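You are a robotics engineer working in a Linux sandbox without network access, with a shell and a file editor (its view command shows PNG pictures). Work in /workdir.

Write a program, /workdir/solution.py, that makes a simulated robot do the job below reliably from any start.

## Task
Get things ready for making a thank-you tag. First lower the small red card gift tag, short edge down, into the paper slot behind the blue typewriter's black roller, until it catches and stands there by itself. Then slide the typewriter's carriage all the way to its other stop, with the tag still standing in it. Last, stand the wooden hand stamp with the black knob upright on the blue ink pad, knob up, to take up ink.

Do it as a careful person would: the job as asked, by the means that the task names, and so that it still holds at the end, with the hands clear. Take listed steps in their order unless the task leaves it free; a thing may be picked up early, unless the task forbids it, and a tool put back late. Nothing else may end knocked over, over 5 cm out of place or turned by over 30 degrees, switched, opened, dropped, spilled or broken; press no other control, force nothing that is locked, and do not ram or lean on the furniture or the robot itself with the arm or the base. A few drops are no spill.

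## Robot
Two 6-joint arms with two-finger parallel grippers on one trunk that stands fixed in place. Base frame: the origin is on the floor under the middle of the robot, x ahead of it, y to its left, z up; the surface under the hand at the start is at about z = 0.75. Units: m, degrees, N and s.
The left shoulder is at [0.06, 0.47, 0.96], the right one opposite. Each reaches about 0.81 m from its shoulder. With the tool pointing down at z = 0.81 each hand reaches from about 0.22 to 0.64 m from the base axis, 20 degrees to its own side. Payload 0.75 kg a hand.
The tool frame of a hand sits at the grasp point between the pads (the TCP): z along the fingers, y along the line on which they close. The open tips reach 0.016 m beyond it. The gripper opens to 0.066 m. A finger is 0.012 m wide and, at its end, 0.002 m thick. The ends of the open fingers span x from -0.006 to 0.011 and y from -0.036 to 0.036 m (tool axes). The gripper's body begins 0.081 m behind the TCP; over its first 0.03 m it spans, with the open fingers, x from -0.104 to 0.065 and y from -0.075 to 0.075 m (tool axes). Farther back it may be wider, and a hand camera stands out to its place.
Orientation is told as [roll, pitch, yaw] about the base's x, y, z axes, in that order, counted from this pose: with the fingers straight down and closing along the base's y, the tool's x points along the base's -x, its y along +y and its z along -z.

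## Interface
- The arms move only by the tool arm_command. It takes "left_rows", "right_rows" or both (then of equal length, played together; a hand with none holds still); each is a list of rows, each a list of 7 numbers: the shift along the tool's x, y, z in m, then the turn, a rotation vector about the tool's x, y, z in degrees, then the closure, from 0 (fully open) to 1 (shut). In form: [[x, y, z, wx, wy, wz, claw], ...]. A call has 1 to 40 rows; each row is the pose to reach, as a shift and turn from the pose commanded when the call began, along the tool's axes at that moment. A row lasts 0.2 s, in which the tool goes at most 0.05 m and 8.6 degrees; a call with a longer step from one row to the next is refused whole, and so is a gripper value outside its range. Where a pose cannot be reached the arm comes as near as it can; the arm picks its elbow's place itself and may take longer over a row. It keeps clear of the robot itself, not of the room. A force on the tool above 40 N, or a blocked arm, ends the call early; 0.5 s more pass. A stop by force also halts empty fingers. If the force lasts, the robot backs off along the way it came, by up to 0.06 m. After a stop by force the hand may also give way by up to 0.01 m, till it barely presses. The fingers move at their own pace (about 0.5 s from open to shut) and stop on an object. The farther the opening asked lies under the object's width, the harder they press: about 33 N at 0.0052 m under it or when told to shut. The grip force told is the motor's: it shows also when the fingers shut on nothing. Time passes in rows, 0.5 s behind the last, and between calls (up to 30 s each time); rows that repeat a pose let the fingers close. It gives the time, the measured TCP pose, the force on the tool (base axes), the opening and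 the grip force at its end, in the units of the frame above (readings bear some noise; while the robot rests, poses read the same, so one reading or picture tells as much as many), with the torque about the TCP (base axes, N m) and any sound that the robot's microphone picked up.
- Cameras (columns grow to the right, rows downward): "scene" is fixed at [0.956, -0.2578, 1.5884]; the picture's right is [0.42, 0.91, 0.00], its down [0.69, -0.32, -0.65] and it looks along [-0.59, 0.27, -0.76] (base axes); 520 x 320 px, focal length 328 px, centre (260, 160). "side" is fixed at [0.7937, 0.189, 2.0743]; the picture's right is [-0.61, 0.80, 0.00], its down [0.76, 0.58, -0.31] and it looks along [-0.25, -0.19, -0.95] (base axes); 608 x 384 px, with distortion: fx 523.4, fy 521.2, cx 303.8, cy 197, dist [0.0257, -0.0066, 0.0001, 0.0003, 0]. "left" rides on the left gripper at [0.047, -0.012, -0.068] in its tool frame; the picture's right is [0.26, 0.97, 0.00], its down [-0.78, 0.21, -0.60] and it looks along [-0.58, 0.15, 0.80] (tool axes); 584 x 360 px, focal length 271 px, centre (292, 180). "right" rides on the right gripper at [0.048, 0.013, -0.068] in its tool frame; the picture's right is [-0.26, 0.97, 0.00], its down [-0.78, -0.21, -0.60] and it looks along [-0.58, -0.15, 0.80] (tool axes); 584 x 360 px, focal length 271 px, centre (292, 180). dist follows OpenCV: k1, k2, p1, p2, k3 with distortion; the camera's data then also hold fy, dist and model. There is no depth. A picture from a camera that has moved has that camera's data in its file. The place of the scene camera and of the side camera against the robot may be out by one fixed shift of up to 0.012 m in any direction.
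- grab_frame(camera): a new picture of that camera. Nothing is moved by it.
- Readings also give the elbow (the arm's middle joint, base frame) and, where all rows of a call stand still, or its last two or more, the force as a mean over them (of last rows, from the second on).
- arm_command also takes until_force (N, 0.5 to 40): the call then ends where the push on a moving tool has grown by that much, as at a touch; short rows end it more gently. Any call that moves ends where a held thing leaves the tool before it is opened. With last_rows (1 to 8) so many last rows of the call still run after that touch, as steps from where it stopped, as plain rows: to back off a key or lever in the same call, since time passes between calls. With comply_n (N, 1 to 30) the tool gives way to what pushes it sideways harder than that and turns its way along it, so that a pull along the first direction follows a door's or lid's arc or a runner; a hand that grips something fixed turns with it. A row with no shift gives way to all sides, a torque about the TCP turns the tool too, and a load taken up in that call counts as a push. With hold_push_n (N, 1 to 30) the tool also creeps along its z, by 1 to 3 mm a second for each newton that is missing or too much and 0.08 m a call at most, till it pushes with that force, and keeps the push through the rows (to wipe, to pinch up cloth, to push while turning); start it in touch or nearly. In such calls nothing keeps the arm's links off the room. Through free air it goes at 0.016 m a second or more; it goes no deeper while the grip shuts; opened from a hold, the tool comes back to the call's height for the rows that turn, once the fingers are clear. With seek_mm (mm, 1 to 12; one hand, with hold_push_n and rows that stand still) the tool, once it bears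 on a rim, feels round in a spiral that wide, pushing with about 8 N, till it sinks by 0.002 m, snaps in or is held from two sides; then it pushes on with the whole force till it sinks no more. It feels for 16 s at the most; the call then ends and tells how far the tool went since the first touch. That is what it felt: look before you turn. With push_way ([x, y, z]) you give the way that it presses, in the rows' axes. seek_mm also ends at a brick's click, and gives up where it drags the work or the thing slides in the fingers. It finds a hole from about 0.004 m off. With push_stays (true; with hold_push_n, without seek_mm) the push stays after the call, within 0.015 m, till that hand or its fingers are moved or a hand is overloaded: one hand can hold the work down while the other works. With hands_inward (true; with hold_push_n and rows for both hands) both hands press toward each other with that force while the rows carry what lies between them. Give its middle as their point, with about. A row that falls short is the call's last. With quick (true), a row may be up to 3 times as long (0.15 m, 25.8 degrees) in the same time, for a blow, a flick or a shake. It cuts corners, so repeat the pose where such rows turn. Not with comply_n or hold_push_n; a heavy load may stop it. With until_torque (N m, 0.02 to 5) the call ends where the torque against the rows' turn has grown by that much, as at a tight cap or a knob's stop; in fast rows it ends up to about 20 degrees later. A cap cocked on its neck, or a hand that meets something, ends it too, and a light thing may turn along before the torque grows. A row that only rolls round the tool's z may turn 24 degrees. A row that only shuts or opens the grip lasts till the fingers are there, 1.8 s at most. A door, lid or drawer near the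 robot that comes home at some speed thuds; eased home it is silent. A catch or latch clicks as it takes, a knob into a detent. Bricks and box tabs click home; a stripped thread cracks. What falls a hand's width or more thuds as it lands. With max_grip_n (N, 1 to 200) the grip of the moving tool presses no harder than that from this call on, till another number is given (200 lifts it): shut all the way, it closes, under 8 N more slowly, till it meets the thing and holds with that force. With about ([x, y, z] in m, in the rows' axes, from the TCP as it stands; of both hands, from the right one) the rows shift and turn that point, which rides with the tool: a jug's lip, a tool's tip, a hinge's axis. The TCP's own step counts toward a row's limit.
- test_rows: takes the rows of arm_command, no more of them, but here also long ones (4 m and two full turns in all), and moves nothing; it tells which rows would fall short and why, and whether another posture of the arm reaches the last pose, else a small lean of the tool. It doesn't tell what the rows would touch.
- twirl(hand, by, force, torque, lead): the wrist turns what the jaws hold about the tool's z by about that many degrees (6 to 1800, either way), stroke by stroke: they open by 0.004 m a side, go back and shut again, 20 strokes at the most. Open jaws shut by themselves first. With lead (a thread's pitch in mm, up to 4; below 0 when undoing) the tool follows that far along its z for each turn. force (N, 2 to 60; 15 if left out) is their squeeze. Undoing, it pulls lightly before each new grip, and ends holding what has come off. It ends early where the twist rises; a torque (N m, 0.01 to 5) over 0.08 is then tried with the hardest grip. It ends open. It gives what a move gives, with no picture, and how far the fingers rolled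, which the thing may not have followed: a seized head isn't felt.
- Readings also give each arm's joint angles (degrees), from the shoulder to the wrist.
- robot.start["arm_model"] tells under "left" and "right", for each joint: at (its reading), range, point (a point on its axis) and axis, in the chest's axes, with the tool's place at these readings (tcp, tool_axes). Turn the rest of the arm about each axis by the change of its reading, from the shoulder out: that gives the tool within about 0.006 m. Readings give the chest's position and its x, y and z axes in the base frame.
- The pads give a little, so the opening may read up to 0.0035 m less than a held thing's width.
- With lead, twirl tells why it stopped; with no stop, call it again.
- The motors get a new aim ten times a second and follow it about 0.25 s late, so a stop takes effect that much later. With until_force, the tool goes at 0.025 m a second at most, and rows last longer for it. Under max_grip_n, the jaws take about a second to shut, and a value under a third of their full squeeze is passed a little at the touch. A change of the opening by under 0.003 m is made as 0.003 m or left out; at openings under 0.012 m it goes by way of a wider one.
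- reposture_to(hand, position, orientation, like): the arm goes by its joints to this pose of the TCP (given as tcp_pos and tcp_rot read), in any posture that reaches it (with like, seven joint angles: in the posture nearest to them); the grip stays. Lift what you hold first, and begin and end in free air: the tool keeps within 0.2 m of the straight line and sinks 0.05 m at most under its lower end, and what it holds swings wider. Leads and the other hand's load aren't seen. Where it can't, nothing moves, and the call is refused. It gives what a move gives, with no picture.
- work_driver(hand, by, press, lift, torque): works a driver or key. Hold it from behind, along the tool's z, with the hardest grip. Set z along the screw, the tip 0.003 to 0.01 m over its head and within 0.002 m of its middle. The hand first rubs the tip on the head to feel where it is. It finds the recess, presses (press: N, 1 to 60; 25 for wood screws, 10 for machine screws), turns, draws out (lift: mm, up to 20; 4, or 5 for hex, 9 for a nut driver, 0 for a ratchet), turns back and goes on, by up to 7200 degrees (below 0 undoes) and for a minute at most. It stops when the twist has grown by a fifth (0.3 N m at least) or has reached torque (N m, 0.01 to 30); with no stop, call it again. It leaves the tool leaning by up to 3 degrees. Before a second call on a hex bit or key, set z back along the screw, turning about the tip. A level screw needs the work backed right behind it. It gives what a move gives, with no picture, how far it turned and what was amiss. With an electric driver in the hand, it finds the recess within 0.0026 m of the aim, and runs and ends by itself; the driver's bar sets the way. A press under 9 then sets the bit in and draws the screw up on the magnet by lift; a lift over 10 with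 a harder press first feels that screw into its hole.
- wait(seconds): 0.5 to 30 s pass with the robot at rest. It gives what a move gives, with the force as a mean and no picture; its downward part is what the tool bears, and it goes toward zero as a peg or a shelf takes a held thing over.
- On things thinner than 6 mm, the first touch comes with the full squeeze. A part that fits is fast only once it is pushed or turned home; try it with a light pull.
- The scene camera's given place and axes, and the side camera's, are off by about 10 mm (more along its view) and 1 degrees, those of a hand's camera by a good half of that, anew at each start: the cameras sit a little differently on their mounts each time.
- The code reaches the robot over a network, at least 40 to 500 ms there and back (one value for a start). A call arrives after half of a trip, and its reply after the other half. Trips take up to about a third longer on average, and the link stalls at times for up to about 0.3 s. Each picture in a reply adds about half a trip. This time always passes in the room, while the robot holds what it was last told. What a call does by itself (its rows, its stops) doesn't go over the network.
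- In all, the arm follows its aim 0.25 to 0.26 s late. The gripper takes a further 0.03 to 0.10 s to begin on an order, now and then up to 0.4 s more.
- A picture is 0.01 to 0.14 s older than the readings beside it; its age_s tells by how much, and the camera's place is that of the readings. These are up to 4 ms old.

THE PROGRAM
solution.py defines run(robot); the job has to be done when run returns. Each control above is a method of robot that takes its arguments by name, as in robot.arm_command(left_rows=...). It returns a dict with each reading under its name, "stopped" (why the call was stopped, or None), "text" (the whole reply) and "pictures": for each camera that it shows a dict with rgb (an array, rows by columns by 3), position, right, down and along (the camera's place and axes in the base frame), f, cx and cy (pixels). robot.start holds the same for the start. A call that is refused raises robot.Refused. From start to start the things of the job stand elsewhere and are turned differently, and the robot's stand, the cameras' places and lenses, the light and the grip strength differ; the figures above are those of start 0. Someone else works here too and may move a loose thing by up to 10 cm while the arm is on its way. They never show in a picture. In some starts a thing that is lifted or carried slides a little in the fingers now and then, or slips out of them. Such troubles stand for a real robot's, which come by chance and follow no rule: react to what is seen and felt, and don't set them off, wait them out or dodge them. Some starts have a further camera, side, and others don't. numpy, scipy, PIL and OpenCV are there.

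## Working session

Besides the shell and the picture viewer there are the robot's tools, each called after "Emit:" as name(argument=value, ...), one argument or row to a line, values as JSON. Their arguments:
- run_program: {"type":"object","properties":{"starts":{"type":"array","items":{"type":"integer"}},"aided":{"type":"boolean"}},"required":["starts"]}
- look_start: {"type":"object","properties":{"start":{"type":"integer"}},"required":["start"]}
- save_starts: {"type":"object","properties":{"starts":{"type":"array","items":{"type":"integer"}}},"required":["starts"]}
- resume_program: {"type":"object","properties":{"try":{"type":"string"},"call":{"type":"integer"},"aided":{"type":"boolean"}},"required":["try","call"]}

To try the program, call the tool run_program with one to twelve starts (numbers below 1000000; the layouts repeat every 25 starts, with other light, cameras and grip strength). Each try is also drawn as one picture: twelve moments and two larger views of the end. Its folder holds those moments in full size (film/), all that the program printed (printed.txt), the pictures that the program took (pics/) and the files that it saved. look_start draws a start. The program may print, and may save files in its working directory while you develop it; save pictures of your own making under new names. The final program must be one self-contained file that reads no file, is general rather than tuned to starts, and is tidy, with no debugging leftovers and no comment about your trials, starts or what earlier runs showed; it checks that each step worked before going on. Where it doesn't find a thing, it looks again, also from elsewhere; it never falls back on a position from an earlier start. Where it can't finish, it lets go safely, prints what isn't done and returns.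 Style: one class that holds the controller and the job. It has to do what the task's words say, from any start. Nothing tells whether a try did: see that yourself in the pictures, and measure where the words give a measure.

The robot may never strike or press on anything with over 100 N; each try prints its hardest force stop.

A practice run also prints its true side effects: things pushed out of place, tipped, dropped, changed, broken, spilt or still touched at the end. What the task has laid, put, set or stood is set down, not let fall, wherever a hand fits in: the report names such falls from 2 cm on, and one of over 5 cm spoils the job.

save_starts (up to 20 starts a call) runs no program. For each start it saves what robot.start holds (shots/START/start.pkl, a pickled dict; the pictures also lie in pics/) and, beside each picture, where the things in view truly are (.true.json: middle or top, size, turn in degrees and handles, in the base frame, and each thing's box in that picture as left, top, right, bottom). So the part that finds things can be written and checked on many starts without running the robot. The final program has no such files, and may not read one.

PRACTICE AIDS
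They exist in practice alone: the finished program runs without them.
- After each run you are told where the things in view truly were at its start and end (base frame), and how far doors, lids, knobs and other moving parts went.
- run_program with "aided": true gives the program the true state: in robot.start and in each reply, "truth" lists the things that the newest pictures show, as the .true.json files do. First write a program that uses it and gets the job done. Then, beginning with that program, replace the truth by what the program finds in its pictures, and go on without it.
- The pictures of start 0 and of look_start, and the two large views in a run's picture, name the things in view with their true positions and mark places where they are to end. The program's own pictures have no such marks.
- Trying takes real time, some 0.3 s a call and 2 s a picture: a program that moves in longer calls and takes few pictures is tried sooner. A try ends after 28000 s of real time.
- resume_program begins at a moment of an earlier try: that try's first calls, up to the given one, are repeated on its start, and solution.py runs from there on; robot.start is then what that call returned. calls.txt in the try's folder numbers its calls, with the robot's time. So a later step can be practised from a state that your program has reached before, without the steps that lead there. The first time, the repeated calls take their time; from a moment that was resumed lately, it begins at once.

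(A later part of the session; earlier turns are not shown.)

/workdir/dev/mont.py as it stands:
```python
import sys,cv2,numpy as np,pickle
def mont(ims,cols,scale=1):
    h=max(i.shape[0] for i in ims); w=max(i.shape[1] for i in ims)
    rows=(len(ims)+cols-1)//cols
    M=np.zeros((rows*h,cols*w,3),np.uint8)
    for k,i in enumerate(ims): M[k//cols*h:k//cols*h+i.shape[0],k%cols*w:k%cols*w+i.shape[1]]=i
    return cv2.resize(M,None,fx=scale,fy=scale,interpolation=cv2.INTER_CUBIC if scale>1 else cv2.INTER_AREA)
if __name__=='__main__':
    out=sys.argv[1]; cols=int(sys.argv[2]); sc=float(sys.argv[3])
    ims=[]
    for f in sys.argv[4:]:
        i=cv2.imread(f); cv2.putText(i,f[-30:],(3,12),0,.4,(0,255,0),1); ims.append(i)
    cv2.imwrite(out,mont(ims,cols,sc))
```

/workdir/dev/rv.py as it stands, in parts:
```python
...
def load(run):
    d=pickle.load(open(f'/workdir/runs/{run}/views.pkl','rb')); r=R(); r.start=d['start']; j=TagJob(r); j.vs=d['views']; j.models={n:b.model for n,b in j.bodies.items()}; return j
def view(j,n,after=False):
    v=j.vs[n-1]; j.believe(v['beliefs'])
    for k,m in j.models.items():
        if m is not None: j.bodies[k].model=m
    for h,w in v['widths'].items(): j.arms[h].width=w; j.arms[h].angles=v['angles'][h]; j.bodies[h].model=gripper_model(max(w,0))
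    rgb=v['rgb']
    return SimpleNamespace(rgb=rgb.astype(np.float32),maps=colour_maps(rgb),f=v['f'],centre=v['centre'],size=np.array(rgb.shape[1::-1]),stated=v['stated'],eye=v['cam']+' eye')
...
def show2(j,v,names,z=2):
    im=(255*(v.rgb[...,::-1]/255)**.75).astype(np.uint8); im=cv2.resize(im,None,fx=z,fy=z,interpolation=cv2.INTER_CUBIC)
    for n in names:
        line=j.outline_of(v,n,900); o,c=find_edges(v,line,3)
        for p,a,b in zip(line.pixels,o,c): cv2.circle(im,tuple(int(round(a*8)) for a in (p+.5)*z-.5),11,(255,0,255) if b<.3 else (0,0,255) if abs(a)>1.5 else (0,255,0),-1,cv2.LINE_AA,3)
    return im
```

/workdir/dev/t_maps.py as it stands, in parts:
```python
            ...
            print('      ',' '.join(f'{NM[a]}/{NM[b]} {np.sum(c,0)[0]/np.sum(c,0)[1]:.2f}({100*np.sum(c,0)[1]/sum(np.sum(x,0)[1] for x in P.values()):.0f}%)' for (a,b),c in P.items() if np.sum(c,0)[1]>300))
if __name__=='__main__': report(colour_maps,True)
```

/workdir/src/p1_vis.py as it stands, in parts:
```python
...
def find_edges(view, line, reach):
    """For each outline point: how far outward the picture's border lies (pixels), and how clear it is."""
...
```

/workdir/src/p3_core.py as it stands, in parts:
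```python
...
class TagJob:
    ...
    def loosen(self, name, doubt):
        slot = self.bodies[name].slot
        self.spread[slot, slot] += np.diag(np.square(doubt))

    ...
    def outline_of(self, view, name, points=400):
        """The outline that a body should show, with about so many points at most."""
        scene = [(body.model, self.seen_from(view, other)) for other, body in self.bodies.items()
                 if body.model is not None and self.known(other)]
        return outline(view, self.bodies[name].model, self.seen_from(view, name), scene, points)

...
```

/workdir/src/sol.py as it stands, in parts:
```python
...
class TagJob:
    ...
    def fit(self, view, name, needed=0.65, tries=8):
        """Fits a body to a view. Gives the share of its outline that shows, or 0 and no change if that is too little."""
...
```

Emit:
run_program(
  starts=[7,20,1,14,15,17],
)

```text
start 7: the program ran to its end; ended at 385 s after 189 calls; force stops 0; side effects: none; picture: runs/023_start7/film.png
truly, at the start (base frame, m): gift tag middle [0.58, -0.33, 0.819], turned -90.0 degrees; typewriter paper slot top [0.536, -0.05, 0.833], turned -90.0 degrees; typewriter carriage middle [0.519, -0.048, 0.846], slid to 0.0 (shut 0.0, open 0.09); thanks stamp middle [0.452, 0.22, 0.784], turned -128.0 degrees; blue ink pad middle [0.665, 0.221, 0.757], turned -44.0 degrees; digit 0 key middle [0.378, -0.14, 0.819], slid to -0.0 (shut 0.0, open 0.009); digit 9 key middle [0.378, -0.117, 0.819], slid to -0.0 (shut 0.0, open 0.009); digit 8 key middle [0.378, -0.095, 0.819], slid to -0.0 (shut 0.0, open 0.009); letter p key middle [0.357, -0.151, 0.81], slid to -0.0 (shut 0.0, open 0.009); letter o key middle [0.357, -0.129, 0.81], slid to -0.0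 (shut 0.0, open 0.009); letter i key middle [0.357, -0.106, 0.81], slid to -0.0 (shut 0.0, open 0.009); digit 7 key middle [0.378, -0.072, 0.819], slid to -0.0 (shut 0.0, open 0.009); letter u key middle [0.357, -0.084, 0.81], slid to -0.0 (shut 0.0, open 0.009); letter l key middle [0.336, -0.14, 0.801], slid to -0.0 (shut 0.0, open 0.009); letter k key middle [0.336, -0.117, 0.801], slid to -0.0 (shut 0.0, open 0.009); letter j key middle [0.336, -0.095, 0.801], slid to -0.0 (shut 0.0, open 0.009)
truly, at the end (base frame, m): gift tag middle [0.539, 0.035, 0.883], turned -90.0 degrees; typewriter paper slot top [0.536, 0.04, 0.833], turned -90.0 degrees; typewriter carriage middle [0.519, 0.042, 0.846], slid to 0.09 (shut 0.0, open 0.09); thanks stamp middle [0.666, 0.219, 0.799], turned -89.0 degrees; blue ink pad middle [0.665, 0.221, 0.757], turned -44.0 degrees; gum arabic pot middle [0.58, -0.33, 0.784], turned -90.0 degrees; letter p key middle [0.357, -0.151, 0.81], slid to -0.0 (shut 0.0, open 0.009); digit 0 key middle [0.378, -0.14, 0.819], slid to -0.0 (shut 0.0, open 0.009); letter l key middle [0.336, -0.14, 0.801], slid to -0.0 (shut 0.0, open 0.009); letter o key middle [0.357, -0.129, 0.81], slid to -0.0 (shut 0.0, open 0.009); digit 9 key middle [0.378, -0.117, 0.819], slid to -0.0 (shut 0.0, open 0.009); letter k key middle [0.336, -0.117, 0.801], slid to -0.0 (shut 0.0, open 0.009); letter i key middle [0.357, -0.106, 0.81], slid to -0.0 (shut 0.0, open 0.009); digit 8 key middle [0.378, -0.095, 0.819], slid to -0.0 (shut 0.0, open 0.009); letter m key middle [0.315, -0.106, 0.792], slid to -0.0 (shut 0.0, open 0.009); letter j key middle [0.336, -0.095, 0.801], slid to -0.0 (shut 0.0, open 0.009)
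truly, parts that move: typewriter carriage slides from 0 (shut) to 90 (open) mm: 0 at the start, 0 to 90 on the way, 90 at the end; digit 0 key slides from 0 (shut) to 9 (open) mm: -0 at the start, -0 to -0 on the way, -0 at the end; digit 9 key slides from 0 (shut) to 9 (open) mm: -0 at the start, -0 to -0 on the way, -0 at the end; digit 8 key slides from 0 (shut) to 9 (open) mm: -0 at the start, -0 to -0 on the way, -0 at the end; letter p key slides from 0 (shut) to 9 (open) mm: -0 at the start, -0 to -0 on the way, -0 at the end; letter o key slides from 0 (shut) to 9 (open) mm: -0 at the start, -0 to -0 on the way, -0 at the end; letter i key slides from 0 (shut) to 9 (open) mm: -0 at the start, -0 to -0 on the way, -0 at the end; digit 7 key slides from 0 (shut) to 9 (open) mm: -0 at the start, -0 to -0 on the way, -0 at the end
[ink_stamp pic 41] Setback: the stamp is not where it was.
[ink_stamp pic 51] Setback: the pad is not where it was.
[ink_stamp pic 56] Setback: the pad is not where it was.
[ink_stamp pic 61] Setback: the pad is not where it was.
[ink_stamp pic 66] Setback: the pad is not where it was.
The job is done.

start 20: the program ran to its end; ended at 245 s after 119 calls; force stops 0; side effects: none; picture: runs/023_start20/film.png
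truly, at the start (base frame, m): gift tag middle [0.53, -0.33, 0.819], turned -90.0 degrees; typewriter paper slot top [0.486, -0.05, 0.833], turned -90.0 degrees; typewriter carriage middle [0.469, -0.048, 0.846], slid to 0.0 (shut 0.0, open 0.09); thanks stamp middle [0.384, 0.33, 0.784], turned -3.0 degrees; blue ink pad middle [0.407, 0.162, 0.757], turned -12.0 degrees; digit 1 key middle [0.328, 0.063, 0.819], slid to -0.0 (shut 0.0, open 0.009); digit 6 key middle [0.328, -0.05, 0.819], slid to -0.0 (shut 0.0, open 0.009); digit 7 key middle [0.328, -0.072, 0.819], slid to -0.0 (shut 0.0, open 0.009); digit 5 key middle [0.328, -0.027, 0.819], slid to -0.0 (shut 0.0, open 0.009); digit 8 key middle [0.328, -0.095, 0.819], slid to -0.0 (shut 0.0, open 0.009); digit 2 key middle [0.328, 0.04, 0.819], slid to -0.0 (shut 0.0, open 0.009); digit 4 key middle [0.328, -0.005, 0.819], slid to -0.0 (shut 0.0, open 0.009); digit 9 key middle [0.328, -0.117, 0.819], slid to -0.0 (shut 0.0, open 0.009); letter q key middle [0.307, 0.051, 0.81], slid to -0.0 (shut 0.0, open 0.009); letter y key middle [0.307, -0.061, 0.81], slid to -0.0 (shut 0.0, open 0.009); letter t key middle [0.307, -0.039, 0.81], slid to -0.0 (shut 0.0, open 0.009)
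truly, at the end (base frame, m): gift tag middle [0.489, 0.037, 0.883], turned -90.0 degrees; typewriter paper slot top [0.486, 0.04, 0.833], turned -90.0 degrees; typewriter carriage middle [0.469, 0.042, 0.846], slid to 0.09 (shut 0.0, open 0.09); thanks stamp middle [0.384, 0.33, 0.784], turned -3.0 degrees; blue ink pad middle [0.407, 0.162, 0.757], turned -12.0 degrees; gum arabic pot middle [0.53, -0.33, 0.784], turned -90.0 degrees; letter p key middle [0.307, -0.151, 0.81], slid to -0.0 (shut 0.0, open 0.009); digit 0 key middle [0.328, -0.14, 0.819], slid to -0.0 (shut 0.0, open 0.009); letter o key middle [0.307, -0.129, 0.81], slid to -0.0 (shut 0.0, open 0.009); letter l key middle [0.286, -0.14, 0.801], slid to -0.0 (shut 0.0, open 0.009); digit 9 key middle [0.328, -0.117, 0.819], slid to -0.0 (shut 0.0, open 0.009); letter k key middle [0.286, -0.117, 0.801], slid to -0.0 (shut 0.0, open 0.009); letter i key middle [0.307, -0.106, 0.81], slid to -0.0 (shut 0.0, open 0.009); digit 8 key middle [0.328, -0.095, 0.819], slid to -0.0 (shut 0.0, open 0.009); letter j key middle [0.286, -0.095, 0.801], slid to -0.0 (shut 0.0, open 0.009); letter u key middle [0.307, -0.084, 0.81], slid to -0.0 (shut 0.0, open 0.009)
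truly, parts that move: typewriter carriage slides from 0 (shut) to 90 (open) mm: 0 at the start, 0 to 90 on the way, 90 at the end; digit 1 key slides from 0 (shut) to 9 (open) mm: -0 at the start, -0 to -0 on the way, -0 at the end; digit 6 key slides from 0 (shut) to 9 (open) mm: -0 at the start, -0 to -0 on the way, -0 at the end; digit 7 key slides from 0 (shut) to 9 (open) mm: -0 at the start, -0 to -0 on the way, -0 at the end; digit 5 key slides from 0 (shut) to 9 (open) mm: -0 at the start, -0 to -0 on the way, -0 at the end; digit 8 key slides from 0 (shut) to 9 (open) mm: -0 at the start, -0 to -0 on the way, -0 at the end; digit 2 key slides from 0 (shut) to 9 (open) mm: -0 at the start, -0 to -0 on the way, -0 at the end; digit 4 key slides from 0 (shut) to 9 (open) mm: -0 at the start, -0 to -0 on the way, -0 at the end
[slide_carriage pic 33] Setback: the tag does not stand in the slot.
[slide_carriage pic 36] Setback: the tag does not stand in the slot.
[slide_carriage pic 39] Setback: the tag does not stand in the slot.
[slide_carriage pic 42] Setback: the tag does not stand in the slot.
[slide_carriage pic 45] Setback: the tag does not stand in the slot.
[slide_carriage pic 48] Setback: the tag does not stand in the slot.
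Not done: sliding the carriage to its other stop; standing the stamp on the ink pad; making sure that the tag and the carriage have stayed.

start 1: the program ran to its end; ended at 221 s after 123 calls; force stops 1, the hardest at 40 N; side effects: none; picture: runs/023_start1/film.png
truly, at the start (base frame, m): gift tag middle [0.53, -0.28, 0.819], turned -90.0 degrees; typewriter paper slot top [0.486, 0.0, 0.833], turned -90.0 degrees; typewriter carriage middle [0.469, 0.002, 0.846], slid to 0.0 (shut 0.0, open 0.09); thanks stamp middle [0.422, 0.219, 0.784], turned 175.0 degrees; blue ink pad middle [0.568, 0.219, 0.757], turned 112.0 degrees; digit 0 key middle [0.328, -0.09, 0.819], slid to -0.0 (shut 0.0, open 0.009); digit 9 key middle [0.328, -0.068, 0.819], slid to -0.0 (shut 0.0, open 0.009); digit 8 key middle [0.328, -0.045, 0.819], slid to -0.0 (shut 0.0, open 0.009); letter o key middle [0.307, -0.079, 0.81], slid to -0.0 (shut 0.0, open 0.009); letter p key middle [0.307, -0.101, 0.81], slid to -0.0 (shut 0.0, open 0.009); letter i key middle [0.307, -0.056, 0.81], slid to -0.0 (shut 0.0, open 0.009); digit 7 key middle [0.328, -0.023, 0.819], slid to -0.0 (shut 0.0, open 0.009); letter u key middle [0.307, -0.034, 0.81], slid to -0.0 (shut 0.0, open 0.009); letter l key middle [0.286, -0.09, 0.801], slid to -0.0 (shut 0.0, open 0.009); letter k key middle [0.286, -0.068, 0.801], slid to -0.0 (shut 0.0, open 0.009); digit 6 key middle [0.328, 0.0, 0.819], slid to -0.0 (shut 0.0, open 0.009)
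truly, at the end (base frame, m): gift tag middle [0.489, 0.087, 0.883], turned -90.0 degrees; typewriter paper slot top [0.486, 0.09, 0.833], turned -90.0 degrees; typewriter carriage middle [0.469, 0.092, 0.846], slid to 0.09 (shut 0.0, open 0.09); thanks stamp middle [0.569, 0.219, 0.799], turned -158.0 degrees; blue ink pad middle [0.568, 0.219, 0.757], turned 112.0 degrees; gum arabic pot middle [0.53, -0.28, 0.784], turned -90.0 degrees; digit 1 key middle [0.328, 0.113, 0.819], slid to -0.0 (shut 0.0, open 0.009); letter q key middle [0.307, 0.101, 0.81], slid to -0.0 (shut 0.0, open 0.009); digit 2 key middle [0.328, 0.09, 0.819], slid to -0.0 (shut 0.0, open 0.009); letter p key middle [0.307, -0.101, 0.81], slid to -0.0 (shut 0.0, open 0.009); digit 0 key middle [0.328, -0.09, 0.819], slid to -0.0 (shut 0.0, open 0.009); letter a key middle [0.286, 0.09, 0.801], slid to -0.0 (shut 0.0, open 0.009); letter w key middle [0.307, 0.079, 0.81], slid to -0.0 (shut 0.0, open 0.009); digit 3 key middle [0.328, 0.068, 0.819], slid to -0.0 (shut 0.0, open 0.009); letter l key middle [0.286, -0.09, 0.801], slid to -0.0 (shut 0.0, open 0.009); letter o key middle [0.307, -0.079, 0.81], slid to -0.0 (shut 0.0, open 0.009)
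truly, parts that move: typewriter carriage slides from 0 (shut) to 90 (open) mm: 0 at the start, 0 to 90 on the way, 90 at the end; digit 0 key slides from 0 (shut) to 9 (open) mm: -0 at the start, -0 to -0 on the way, -0 at the end; digit 9 key slides from 0 (shut) to 9 (open) mm: -0 at the start, -0 to -0 on the way, -0 at the end; digit 8 key slides from 0 (shut) to 9 (open) mm: -0 at the start, -0 to -0 on the way, -0 at the end; letter o key slides from 0 (shut) to 9 (open) mm: -0 at the start, -0 to -0 on the way, -0 at the end; letter p key slides from 0 (shut) to 9 (open) mm: -0 at the start, -0 to -0 on the way, -0 at the end; letter i key slides from 0 (shut) to 9 (open) mm: -0 at the start, -0 to -0 on the way, -0 at the end; digit 7 key slides from 0 (shut) to 9 (open) mm: -0 at the start, -0 to -0 on the way, -0 at the end
The job is done.

start 14: the program ran to its end; ended at 207 s after 121 calls; force stops 0; side effects: none; picture: runs/023_start14/film.png
truly, at the start (base frame, m): gift tag middle [0.53, -0.33, 0.819], turned -90.0 degrees; typewriter paper slot top [0.486, -0.05, 0.833], turned -90.0 degrees; typewriter carriage middle [0.469, -0.048, 0.846], slid to 0.0 (shut 0.0, open 0.09); thanks stamp middle [0.348, 0.216, 0.784], turned 167.0 degrees; blue ink pad middle [0.468, 0.322, 0.757], turned -93.0 degrees; digit 8 key middle [0.328, -0.095, 0.819], slid to -0.0 (shut 0.0, open 0.009); digit 7 key middle [0.328, -0.072, 0.819], slid to -0.0 (shut 0.0, open 0.009); digit 1 key middle [0.328, 0.063, 0.819], slid to -0.0 (shut 0.0, open 0.009); digit 9 key middle [0.328, -0.117, 0.819], slid to -0.0 (shut 0.0, open 0.009); digit 6 key middle [0.328, -0.05, 0.819], slid to -0.0 (shut 0.0, open 0.009); digit 0 key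 middle [0.328, -0.14, 0.819], slid to -0.0 (shut 0.0, open 0.009); letter u key middle [0.307, -0.084, 0.81], slid to -0.0 (shut 0.0, open 0.009); digit 5 key middle [0.328, -0.027, 0.819], slid to -0.0 (shut 0.0, open 0.009); letter i key middle [0.307, -0.106, 0.81], slid to -0.0 (shut 0.0, open 0.009); letter y key middle [0.307, -0.061, 0.81], slid to -0.0 (shut 0.0, open 0.009); letter o key middle [0.307, -0.129, 0.81], slid to -0.0 (shut 0.0, open 0.009)
truly, at the end (base frame, m): gift tag middle [0.489, 0.036, 0.883], turned -90.0 degrees; typewriter paper slot top [0.486, 0.04, 0.833], turned -90.0 degrees; typewriter carriage middle [0.469, 0.042, 0.846], slid to 0.09 (shut 0.0, open 0.09); thanks stamp middle [0.469, 0.324, 0.799], turned -107.0 degrees; blue ink pad middle [0.468, 0.322, 0.757], turned -93.0 degrees; gum arabic pot middle [0.53, -0.33, 0.784], turned -90.0 degrees; letter p key middle [0.307, -0.151, 0.81], slid to -0.0 (shut 0.0, open 0.009); digit 0 key middle [0.328, -0.14, 0.819], slid to -0.0 (shut 0.0, open 0.009); letter o key middle [0.307, -0.129, 0.81], slid to -0.0 (shut 0.0, open 0.009); digit 9 key middle [0.328, -0.117, 0.819], slid to -0.0 (shut 0.0, open 0.009); letter l key middle [0.286, -0.14, 0.801], slid to -0.0 (shut 0.0, open 0.009); letter i key middle [0.307, -0.106, 0.81], slid to -0.0 (shut 0.0, open 0.009); letter k key middle [0.286, -0.117, 0.801], slid to -0.0 (shut 0.0, open 0.009); digit 8 key middle [0.328, -0.095, 0.819], slid to -0.0 (shut 0.0, open 0.009); letter j key middle [0.286, -0.095, 0.801], slid to -0.0 (shut 0.0, open 0.009); letter u key middle [0.307, -0.084, 0.81], slid to -0.0 (shut 0.0, open 0.009)
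truly, parts that move: typewriter carriage slides from 0 (shut) to 90 (open) mm: 0 at the start, 0 to 90 on the way, 90 at the end; digit 8 key slides from 0 (shut) to 9 (open) mm: -0 at the start, -0 to -0 on the way, -0 at the end; digit 7 key slides from 0 (shut) to 9 (open) mm: -0 at the start, -0 to -0 on the way, -0 at the end; digit 1 key slides from 0 (shut) to 9 (open) mm: -0 at the start, -0 to -0 on the way, -0 at the end; digit 9 key slides from 0 (shut) to 9 (open) mm: -0 at the start, -0 to -0 on the way, -0 at the end; digit 6 key slides from 0 (shut) to 9 (open) mm: -0 at the start, -0 to -0 on the way, -0 at the end; digit 0 key slides from 0 (shut) to 9 (open) mm: -0 at the start, -0 to -0 on the way, -0 at the end; letter u key slides from 0 (shut) to 9 (open) mm: -0 at the start, -0 to -0 on the way, -0 at the end
The job is done.

start 15: the program ran to its end; ended at 226 s after 117 calls; force stops 0; side effects: none; picture: runs/023_start15/film.png
truly, at the start (base frame, m): gift tag middle [0.53, -0.38, 0.819], turned -90.0 degrees; typewriter paper slot top [0.486, -0.1, 0.833], turned -90.0 degrees; typewriter carriage middle [0.469, -0.098, 0.846], slid to 0.0 (shut 0.0, open 0.09); thanks stamp middle [0.399, 0.128, 0.784], turned -46.0 degrees; blue ink pad middle [0.459, 0.344, 0.757], turned -80.0 degrees; digit 7 key middle [0.328, -0.122, 0.819], slid to -0.0 (shut 0.0, open 0.009); digit 8 key middle [0.328, -0.145, 0.819], slid to -0.0 (shut 0.0, open 0.009); digit 6 key middle [0.328, -0.1, 0.819], slid to -0.0 (shut 0.0, open 0.009); digit 9 key middle [0.328, -0.167, 0.819], slid to -0.0 (shut 0.0, open 0.009); digit 5 key middle [0.328, -0.077, 0.819], slid to -0.0 (shut 0.0, open 0.009); digit 0 key middle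 [0.328, -0.19, 0.819], slid to -0.0 (shut 0.0, open 0.009); letter u key middle [0.307, -0.134, 0.81], slid to -0.0 (shut 0.0, open 0.009); letter y key middle [0.307, -0.111, 0.81], slid to -0.0 (shut 0.0, open 0.009); letter i key middle [0.307, -0.156, 0.81], slid to -0.0 (shut 0.0, open 0.009); digit 4 key middle [0.328, -0.055, 0.819], slid to -0.0 (shut 0.0, open 0.009); letter t key middle [0.307, -0.089, 0.81], slid to -0.0 (shut 0.0, open 0.009)
truly, at the end (base frame, m): gift tag middle [0.489, -0.014, 0.883], turned -90.0 degrees; typewriter paper slot top [0.486, -0.01, 0.833], turned -90.0 degrees; typewriter carriage middle [0.469, -0.008, 0.846], slid to 0.09 (shut 0.0, open 0.09); thanks stamp middle [0.463, 0.342, 0.799], turned -65.0 degrees; blue ink pad middle [0.459, 0.344, 0.757], turned -80.0 degrees; gum arabic pot middle [0.53, -0.38, 0.784], turned -90.0 degrees; digit 0 key middle [0.328, -0.19, 0.819], slid to -0.0 (shut 0.0, open 0.009); letter p key middle [0.307, -0.201, 0.81], slid to -0.0 (shut 0.0, open 0.009); digit 9 key middle [0.328, -0.167, 0.819], slid to -0.0 (shut 0.0, open 0.009); letter o key middle [0.307, -0.179, 0.81], slid to -0.0 (shut 0.0, open 0.009); letter l key middle [0.286, -0.19, 0.801], slid to -0.0 (shut 0.0, open 0.009); letter i key middle [0.307, -0.156, 0.81], slid to -0.0 (shut 0.0, open 0.009); digit 8 key middle [0.328, -0.145, 0.819], slid to -0.0 (shut 0.0, open 0.009); letter k key middle [0.286, -0.167, 0.801], slid to -0.0 (shut 0.0, open 0.009); letter u key middle [0.307, -0.134, 0.81], slid to -0.0 (shut 0.0, open 0.009); letter j key middle [0.286, -0.145, 0.801], slid to -0.0 (shut 0.0, open 0.009)
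truly, parts that move: typewriter carriage slides from 0 (shut) to 90 (open) mm: 0 at the start, 0 to 90 on the way, 90 at the end; digit 7 key slides from 0 (shut) to 9 (open) mm: -0 at the start, -0 to -0 on the way, -0 at the end; digit 8 key slides from 0 (shut) to 9 (open) mm: -0 at the start, -0 to -0 on the way, -0 at the end; digit 6 key slides from 0 (shut) to 9 (open) mm: -0 at the start, -0 to -0 on the way, -0 at the end; digit 9 key slides from 0 (shut) to 9 (open) mm: -0 at the start, -0 to -0 on the way, -0 at the end; digit 5 key slides from 0 (shut) to 9 (open) mm: -0 at the start, -0 to -0 on the way, -0 at the end; digit 0 key slides from 0 (shut) to 9 (open) mm: -0 at the start, -0 to -0 on the way, -0 at the end; letter u key slides from 0 (shut) to 9 (open) mm: -0 at the start, -0 to -0 on the way, -0 at the end
The job is done.

start 17: the program ran to its end; ended at 208 s after 99 calls; force stops 0; side effects: typewriter carriage was not taken as far as it goes; picture: runs/023_start17/film.png
truly, at the start (base frame, m): gift tag middle [0.53, -0.33, 0.819], turned -90.0 degrees; typewriter paper slot top [0.486, -0.05, 0.833], turned -90.0 degrees; typewriter carriage middle [0.469, -0.048, 0.846], slid to 0.0 (shut 0.0, open 0.09); thanks stamp middle [0.375, 0.166, 0.784], turned -95.0 degrees; blue ink pad middle [0.542, 0.346, 0.757], turned -77.0 degrees; digit 7 key middle [0.328, -0.073, 0.819], slid to -0.0 (shut 0.0, open 0.009); digit 8 key middle [0.328, -0.095, 0.819], slid to -0.0 (shut 0.0, open 0.009); digit 6 key middle [0.328, -0.05, 0.819], slid to -0.0 (shut 0.0, open 0.009); digit 9 key middle [0.328, -0.118, 0.819], slid to -0.0 (shut 0.0, open 0.009); digit 5 key middle [0.328, -0.028, 0.819], slid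 to -0.0 (shut 0.0, open 0.009); letter u key middle [0.307, -0.084, 0.81], slid to -0.0 (shut 0.0, open 0.009); letter y key middle [0.307, -0.061, 0.81], slid to -0.0 (shut 0.0, open 0.009); digit 0 key middle [0.328, -0.14, 0.819], slid to -0.0 (shut 0.0, open 0.009); letter i key middle [0.307, -0.106, 0.81], slid to -0.0 (shut 0.0, open 0.009); letter t key middle [0.307, -0.039, 0.81], slid to -0.0 (shut 0.0, open 0.009); digit 4 key middle [0.328, -0.005, 0.819], slid to -0.0 (shut 0.0, open 0.009)
truly, at the end (base frame, m): gift tag middle [0.489, -0.054, 0.883], turned -90.0 degrees; typewriter paper slot top [0.486, -0.05, 0.833], turned -90.0 degrees; typewriter carriage middle [0.469, -0.048, 0.846], slid to 0.0 (shut 0.0, open 0.09); thanks stamp middle [0.375, 0.166, 0.784], turned -95.0 degrees; blue ink pad middle [0.542, 0.346, 0.757], turned -77.0 degrees; gum arabic pot middle [0.53, -0.33, 0.784], turned -90.0 degrees; letter p key middle [0.307, -0.151, 0.81], slid to -0.0 (shut 0.0, open 0.009); digit 0 key middle [0.328, -0.14, 0.819], slid to -0.0 (shut 0.0, open 0.009); letter o key middle [0.307, -0.129, 0.81], slid to -0.0 (shut 0.0, open 0.009); digit 9 key middle [0.328, -0.118, 0.819], slid to -0.0 (shut 0.0, open 0.009); letter l key middle [0.286, -0.14, 0.801], slid to -0.0 (shut 0.0, open 0.009); letter i key middle [0.307, -0.106, 0.81], slid to -0.0 (shut 0.0, open 0.009); letter k key middle [0.286, -0.118, 0.801], slid to -0.0 (shut 0.0, open 0.009); digit 8 key middle [0.328, -0.095, 0.819], slid to -0.0 (shut 0.0, open 0.009); letter j key middle [0.286, -0.095, 0.801], slid to -0.0 (shut 0.0, open 0.009); letter u key middle [0.307, -0.084, 0.81], slid to -0.0 (shut 0.0, open 0.009)
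truly, parts that move: typewriter carriage slides from 0 (shut) to 90 (open) mm: 0 at the start, 0 to 0 on the way, 0 at the end; digit 7 key slides from 0 (shut) to 9 (open) mm: -0 at the start, -0 to -0 on the way, -0 at the end; digit 8 key slides from 0 (shut) to 9 (open) mm: -0 at the start, -0 to -0 on the way, -0 at the end; digit 6 key slides from 0 (shut) to 9 (open) mm: -0 at the start, -0 to -0 on the way, -0 at the end; digit 9 key slides from 0 (shut) to 9 (open) mm: -0 at the start, -0 to -0 on the way, -0 at the end; digit 5 key slides from 0 (shut) to 9 (open) mm: -0 at the start, -0 to -0 on the way, -0 at the end; letter u key slides from 0 (shut) to 9 (open) mm: -0 at the start, -0 to -0 on the way, -0 at the end; letter y key slides from 0 (shut) to 9 (open) mm: -0 at the start, -0 to -0 on the way, -0 at the end
[insert_tag pic 29] Setback: the tag does not stand in the slot.
[insert_tag pic 32] Setback: the tag does not stand in the slot.
[insert_tag pic 35] Setback: the tag does not stand in the slot.
[insert_tag pic 38] Setback: the tag does not stand in the slot.
[insert_tag pic 41] Setback: the tag does not stand in the slot.
[insert_tag pic 44] Setback: the tag does not stand in the slot.
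Not done: standing the tag in the slot; sliding the carriage to its other stop; standing the stamp on the ink pad; making sure that the tag and the carriage have stayed.
```

```bash
cd /workdir/runs; sed -n '/PIC 27/,/PIC 33/p' 023_start17/log.txt | grep -v "glide\|swing" | cut -c1-170; echo; sed -n '/PIC 33/,/PIC 34/p' 023_start20/log.txt | cut -c1-170 | head -7; echo; sed -n '/PIC 39/,/PIC 42/p;/PIC 49/,/PIC 52/p' 023_start7/log.txt | grep -v "glide\|swing"| cut -c1-170; cd ..; python dev/mont.py /tmp/m.jpg 3 0.55 runs/023_start17/v{28,29}.jpg runs/023_start20/v33.jpg runs/023_start7/v{41,50,51}.jpg
```

```text
PIC 27 left
   fit  typewriter 0.94 491.0 -54.4 749.8 rot   0.1  -0.0  -0.5 | q   0.3   0.2  -0.4   0.7  -2.3   3.1 | h   0.5   0.3   1.3  -0.2   0.3  -0.2
   fit  carriage   0.94 travel 0.4 | q   0.3   0.2  -0.4   0.7  -2.3   3.1 | h   0.5   0.2   1.4  -0.3   0.3  -0.2
   refi tag        0.95  err   3.0   0.5  -2.2  -0.0  -0.2   0.4 | foot  -1.8  -3.1  84.2 tilt   0.3   0.9  -0.0 | q   0.3   0.2  -0.4   0.7  -2.3   3.1 | h   0.5   0.1  
PIC 28 right
   fit  typewriter 0.99 490.6 -54.5 749.9 rot   0.1   0.0  -0.5 | q   0.7   0.4  -0.2  -3.8   0.0   0.3 | h  -0.7   1.2   2.2   0.4   0.8   0.4
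   fit  carriage   1.00 travel 0.4 | q   0.7   0.4  -0.2  -3.9   0.0   0.3 | h  -0.3   0.9   1.8   0.2   0.8   0.3
   refi tag        1.00  err   2.4   0.4  -1.6   0.1  -0.2  -0.1 | foot  -1.9  -3.8  84.6 tilt   0.5   0.3   0.0 | q   0.7   0.4  -0.2  -3.9   0.0   0.3 | h  -0.3   1.0  
r grip 0.03 0.0302 0.0 F    -6    -4     2 
PIC 29 right
   fit  typewriter 0.94 490.3 -55.0 749.9 rot   0.1  -0.0  -0.6 | q   0.7   0.3  -0.0  -3.8  -0.0   0.3 | h  -0.2   0.4   2.2   0.2   0.6  -0.2
   fit  carriage   0.94 travel 0.4 | q   0.7   0.3  -0.1  -3.8  -0.1   0.3 | h   0.7   0.4   2.3   0.2   0.4  -0.0
   refi carriage   0.93 travel 0.4 | q   0.7   0.3  -0.1  -3.8  -0.1   0.3 | h   0.8   0.5   2.3   0.2   0.4  -0.0
   refi tag        0.95  err   1.7  -2.3  -0.4   1.8   7.2  -1.0 | foot  -6.4  -6.9  84.6 tilt  -6.7  -0.6   1.7 | q   0.7   0.3  -0.1  -3.8  -0.1   0.3 | h   0.9   0.6  
TROUBLE Trouble('the tag does not stand in the slot') ['insert_tag', 'inspect']
REGROUP Trouble('the tag does not stand in the slot')
PIC 30 scene
   fit  typewriter 0.85 490.7 -54.5 750.0 rot   0.1  -0.0  -0.6 | q -10.4  -1.2   8.7  -0.1   1.0   0.4 | h 
   fit  carriage   0.90 travel 0.4 | q -11.3  -1.7   9.1  -0.1   1.0   0.4 | h 
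   refi pad        0.96 550.9 342.0 749.8 rot  -0.0  -0.1 103.3 | q -11.3  -1.4   9.3  -0.1   1.0   0.4 | h 
   refi stamp      0.91 380.4 162.8 749.5 rot   0.2  -0.1  92.4 | q -12.0  -1.5   9.9  -0.2   1.1   0.4 | h 
PIC 31 side
   fit  typewriter 0.99 490.8 -54.6 750.0 rot   0.1  -0.0  -0.6 | q   0.8  -0.7  14.2  -0.4   0.7   0.5 | h 
   fit  carriage   0.98 travel 0.4 | q   0.2  -0.1  14.3  -0.4   0.7   0.5 | h 
   refi pad        0.92 550.9 342.2 749.7 rot  -0.0  -0.1 102.7 | q  -0.2  -0.6  14.5  -0.4   0.7   0.5 | h 
   refi stamp      0.78 381.0 163.2 749.4 rot   0.2  -0.1  91.4 | q  -1.0   0.1  14.8  -0.5   0.7   0.5 | h 
   find stamp      0.00 380.3 162.8 749.5 rot   0.2  -0.1  92.4 | q  -0.2  -0.6  14.5  -0.4   0.7   0.5 | h 
PIC 32 right
   fit  typewriter 0.98 490.8 -54.6 750.1 rot   0.1  -0.0  -0.6 | q   0.7   0.3  -0.1  -3.8  -0.1   0.3 | h  -0.5   0.7   2.0   0.2   0.2  -0.2
   fit  carriage   0.92 travel 0.5 | q   0.7   0.3  -0.1  -3.8  -0.1   0.3 | h   0.1   0.7   1.9   0.2   0.1  -0.1
   refi carriage   0.92 travel 0.5 | q   0.7   0.3  -0.1  -3.8  -0.1   0.3 | h   0.1   0.9   1.8   0.2   0.1  -0.1
   refi tag        0.94  err   1.6  -2.3  -0.4   1.7   7.3  -1.1 | foot  -6.6  -7.0  84.6 tilt  -6.8  -0.7   1.6 | q   0.7   0.3  -0.1  -3.8  -0.1   0.3 | h   0.2   0.9  
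TROUBLE Trouble('the tag does not stand in the slot') ['insert_tag', 'inspect']
REGROUP Trouble('the tag does not stand in the slot')
PIC 33 scene

PIC 33 right
   fit  typewriter 0.94 490.1 -50.9 752.7 rot  -0.2  -0.3  -0.6 | q  -1.4  -0.1  -0.5   3.4   0.6  -1.0 | h  -1.0  -1.0  -0.0  -0.1   0.4  -0.3
   fit  carriage   0.88 travel 91.0 | q  -1.4  -0.0  -0.6   3.4   0.6  -0.9 | h  -0.4  -1.0   0.0  -0.1   0.2  -0.2
   refi carriage   0.89 travel 91.0 | q  -1.4  -0.0  -0.6   3.4   0.6  -0.9 | h  -0.1  -0.8   0.0  -0.0   0.1  -0.2
   refi tag        0.92  err  -0.5  -4.3   0.1   1.1   6.8  -1.2 | foot  -7.7  -8.1  84.5 tilt  -6.9  -0.1   1.4 | q  -1.4  -0.0  -0.6   3.4   0.5  -0.9 | h   0.6  -0.3  
TROUBLE Trouble('the tag does not stand in the slot') ['slide_carriage', 'inspect']
REGROUP Trouble('the tag does not stand in the slot')

PIC 39 left
   refi stamp      0.78 451.0 216.5 749.4 rot   0.1  -0.0  52.2 | q   0.6  -0.1  -0.1  -0.8   0.3  -1.8 | h  -0.3  -1.0   1.9  -0.3   0.7  -0.0
   find stamp      0.00 450.5 218.5 749.2 rot   0.2   0.0  52.1 | q   0.6  -0.2  -0.2  -0.8   0.5  -1.7 | h   1.3  -1.0   2.4  -0.3   0.9   0.1
PIC 40 left
   refi stamp      0.84 451.4 216.9 749.2 rot   0.0   0.1  52.7 | q   0.6  -0.1  -0.0  -0.8   0.2  -1.8 | h  -0.2  -1.0   2.0  -0.2   0.5   0.0
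   find stamp      0.00 451.0 216.5 749.4 rot   0.1  -0.0  52.2 | q   0.6  -0.1  -0.1  -0.8   0.3  -1.8 | h  -0.3  -1.0   1.9  -0.3   0.7  -0.0
PIC 41 left
   refi stamp      0.00 451.4 216.9 749.2 rot   0.0   0.1  52.7 | q   0.6  -0.1  -0.0  -0.8   0.2  -1.8 | h  -0.2  -1.0   2.0  -0.2   0.5   0.0
   find stamp      0.00 451.4 216.9 749.2 rot   0.0   0.1  52.7 | q   0.6  -0.1  -0.0  -0.8   0.2  -1.8 | h  -0.2  -1.0   2.0  -0.2   0.5   0.0
TROUBLE Trouble('the stamp is not where it was') ['ink_stamp', 'take_stamp', 'check_unmoved']
REGROUP Trouble('the stamp is not where it was')
PIC 42 scene
PIC 49 left
   refi stamp      0.00 447.5 264.1 945.3 rot  -0.0  -0.2  52.3 err   0.0   0.0   0.0   0.0   0.0   0.0 | q   0.6  -0.0  -0.2  -0.9   0.3  -1.8 | h   1.0  -0.4   2.7   0.
   refi stamp      0.00 447.5 264.1 945.3 rot  -0.0  -0.2  52.3 err   0.0   0.0   0.0   0.0   0.0   0.0 | q   0.6  -0.0  -0.2  -0.9   0.3  -1.8 | h   1.0  -0.4   2.7   0.
PIC 50 left
   refi stamp      0.88 625.4 251.7 935.5 rot   2.6   1.3  89.5 err   0.7  -1.7  -1.0   1.0   1.3  -1.0 | q   0.6  -0.0  -0.2  -0.9   0.3  -1.8 | h   1.0  -0.4   2.7   0.
PIC 51 left
   refi stamp      0.99 628.7 247.7 837.8 rot   1.0   0.1  90.7 err   0.8  -1.8  -1.3   1.1   1.3  -1.0 | q   0.6  -0.0  -0.2  -0.9   0.3  -1.8 | h   1.0  -0.4   2.7   0.
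   refi pad        0.00 665.3 217.6 747.1 rot   0.3  -0.0 135.8 | q   0.6  -0.0  -0.2  -0.9   0.3  -1.8 | h   1.0  -0.4   2.7   0.1   0.7  -0.3
   find pad        0.00 665.3 217.6 747.1 rot   0.3  -0.0 135.8 | q   0.6  -0.0  -0.2  -0.9   0.3  -1.8 | h   1.0  -0.4   2.7   0.1   0.7  -0.3
TROUBLE Trouble('the pad is not where it was') ['ink_stamp', 'set_stamp', 'check_unmoved']
REGROUP Trouble('the pad is not where it was')
PIC 52 left
```

View /tmp/m.jpg

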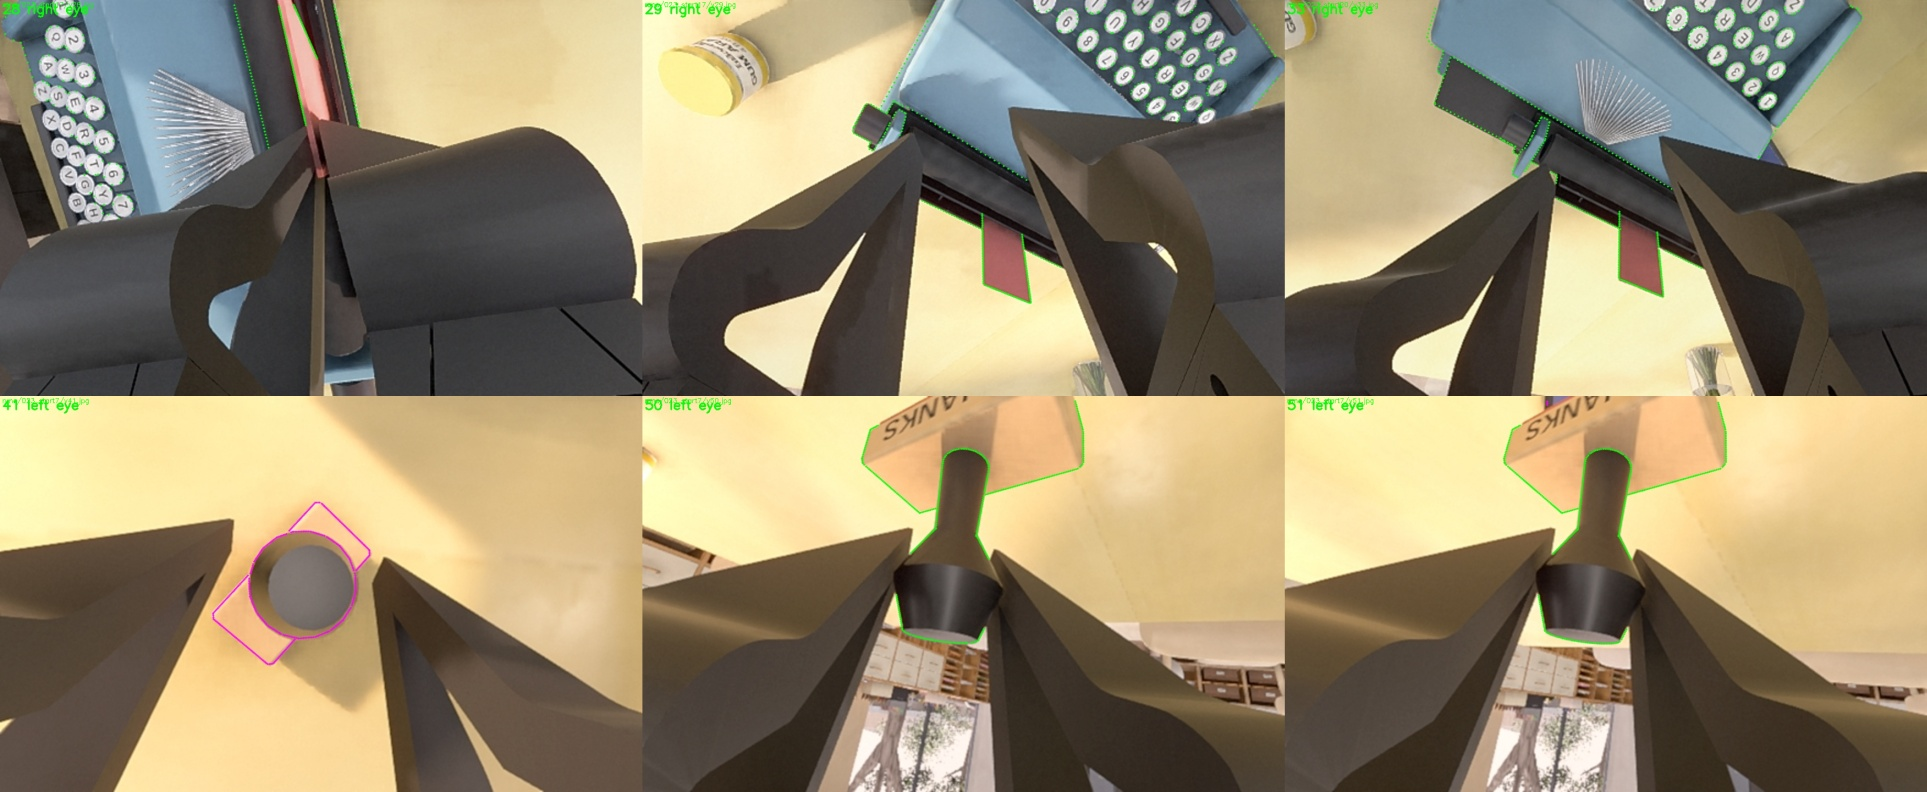

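```bash
cd /workdir/dev; cat > /tmp/a.py <<'E'
import sys; sys.path.insert(0,'/workdir/dev')
from shots import *
import rv
j=rv.load('023_start7')
for n in(39,40,41,49):
    v=rv.view(j,n); l=j.outline_of(v,'stamp'); o,c=find_edges(v,l,3)
    print(n,[f'{t}: {np.mean((c>t)&(abs(o)<1.5)):.2f} {np.mean(c>t):.2f}' for t in(.3,.2,.12)],[(int(a),int(b),round(float(np.median(c[(l.inside==a)&(l.outside==b)])),2)) for a,b in set(zip(l.inside,l.outside))])
E
python /tmp/a.py; for t in .3 .2 .12; do sed "s/c>\.3/c>$t/; s/c2>\.3/c2>$t/; s/colour_maps,True/colour_maps,False/" t_maps.py > /tmp/tm.py; echo $t; PYTHONPATH=. python /tmp/tm.py | cut -c1-50; done; grep -A3 "PIC 7[0-9]" ../runs/023_start7/log.txt | cut -c1-120 | grep -v "glide\|swing"
```

```text
39 ['0.3: 0.08 0.61', '0.2: 0.10 0.68', '0.12: 0.11 0.72'] [(1, 0, 0.35), (1, 6, 0.09), (6, 0, 0.4)]
40 ['0.3: 0.68 0.92', '0.2: 0.75 1.00', '0.12: 0.75 1.00'] [(1, 0, 0.43), (1, 6, 0.6), (6, 0, 0.51)]
41 ['0.3: 0.54 0.86', '0.2: 0.57 0.92', '0.12: 0.58 0.94'] [(1, 0, 0.38), (1, 6, 0.39), (6, 0, 0.59)]
49 ['0.3: 0.22 0.59', '0.2: 0.24 0.73', '0.12: 0.24 0.76'] [(6, 2, 0.46), (1, 2, 0.91), (6, 1, 0.46), (6, 0, 0.0), (1, 0, 0.52), (1, 6, 0.26)]
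.3
.2
.12
PIC 70 left
   refi stamp      0.88 626.3 250.0 935.2 rot   1.7  -0.6  91.1 err   0.3  -2.1  -1.1   0.8   2.1  -1.1 | q   0.6  -0.0 
PIC 71 left
   refi stamp      0.94 630.7 246.9 840.9 rot   0.3   0.0  91.0 err   0.3  -2.1  -1.3   0.8   2.1  -1.1 | q   0.6  -0.0 
   refi pad        1.00 664.8 216.9 747.2 rot   0.3  -0.2 135.8 | q   0.6  -0.0  -0.2  -0.9   0.3  -1.8 | h   1.2  -0.3 
PIC 72 left
   refi stamp      1.00 647.5 231.4 806.5 rot   0.7   0.4  90.9 err   0.4  -2.1  -1.3   0.9   2.1  -1.1 | q   0.6  -0.0 
   refi pad        1.00 664.5 216.6 747.2 rot   0.3  -0.2 135.3 | q   0.6  -0.0  -0.2  -0.9   0.3  -1.8 | h   1.7  -0.6 
PIC 73 left
   refi stamp      0.97 663.0 216.3 774.2 rot   0.6   0.2  90.6 err   0.4  -2.1  -1.4   0.9   2.0  -1.1 | q   0.6  -0.0 
   refi pad        0.97 664.1 216.6 747.2 rot   0.3  -0.2 135.6 | q   0.6  -0.0  -0.2  -0.9   0.3  -1.8 | h   0.8  -0.6 
--
PIC 74 left
   fit  pad        0.94 664.7 216.2 747.2 rot   0.3  -0.2 135.7 | q   0.6  -0.0  -0.2  -0.9   0.3  -1.8 | h   0.8  -0.1 
   refi stamp      0.91 665.0 215.1 762.7 rot  -0.4   0.4  90.9 | q   0.6   0.0  -0.2  -0.8   0.3  -1.8 | h   1.7   0.2 
--
PIC 75 right
   fit  typewriter 0.90 533.5 -55.2 750.5 rot  -0.1  -0.1  -0.5 | q   0.7   0.6  -0.7  -3.8   2.4   1.3 | h  -0.6  -0.3 
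   fit  carriage   0.91 travel 91.0 | q   0.7   0.6  -0.7  -3.8   2.4   1.3 | h   0.0  -0.5   2.0   0.0   0.8  -0.1
   refi carriage   0.90 travel 91.1 | q   0.7   0.6  -0.7  -3.8   2.4   1.2 | h   0.1  -0.3   2.0   0.1   0.8  -0.0Traceback (most recent call last):
  File "/tmp/tm.py", line 1, in <module>
    from shots import *
  File "/workdir/dev/shots.py", line 2, in <module>
    import sol; from sol import *
    ^^^^^^^^^^
  File "/workdir/src/sol.py", line 11, in <module>
    import cv2
ModuleNotFoundError: No module named 'cv2'
Traceback (most recent call last):
  File "/tmp/tm.py", line 1, in <module>
    from shots import *
  File "/workdir/dev/shots.py", line 2, in <module>
    import sol; from sol import *
    ^^^^^^^^^^
  File "/workdir/src/sol.py", line 11, in <module>
    import cv2
ModuleNotFoundError: No module named 'cv2'
Traceback (most recent call last):
  File "/tmp/tm.py", line 1, in <module>
    from shots import *
  File "/workdir/dev/shots.py", line 2, in <module>
    import sol; from sol import *
    ^^^^^^^^^^
  File "/workdir/src/sol.py", line 11, in <module>
    import cv2
ModuleNotFoundError: No module named 'cv2'
```

```bash
cd /workdir/dev; cat > /tmp/a.py <<'E'
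import sys; sys.path.insert(0,'/workdir/dev')
from shots import *
import rv
j=rv.load('023_start7'); ims=[]
for n in(39,41,49):
    v=rv.view(j,n); j.loosen('stamp',(2,2,0,0,0,1)); print(j.fit(v,'stamp',.2)); ims.append(rv.show2(j,v,['stamp'],2)[:640,250:850])
cv2.imwrite('/tmp/m.jpg',np.hstack(ims))
E
python /tmp/a.py
```

```text
0.7755102040816326
0.5796344647519582
0.6292834890965732
```

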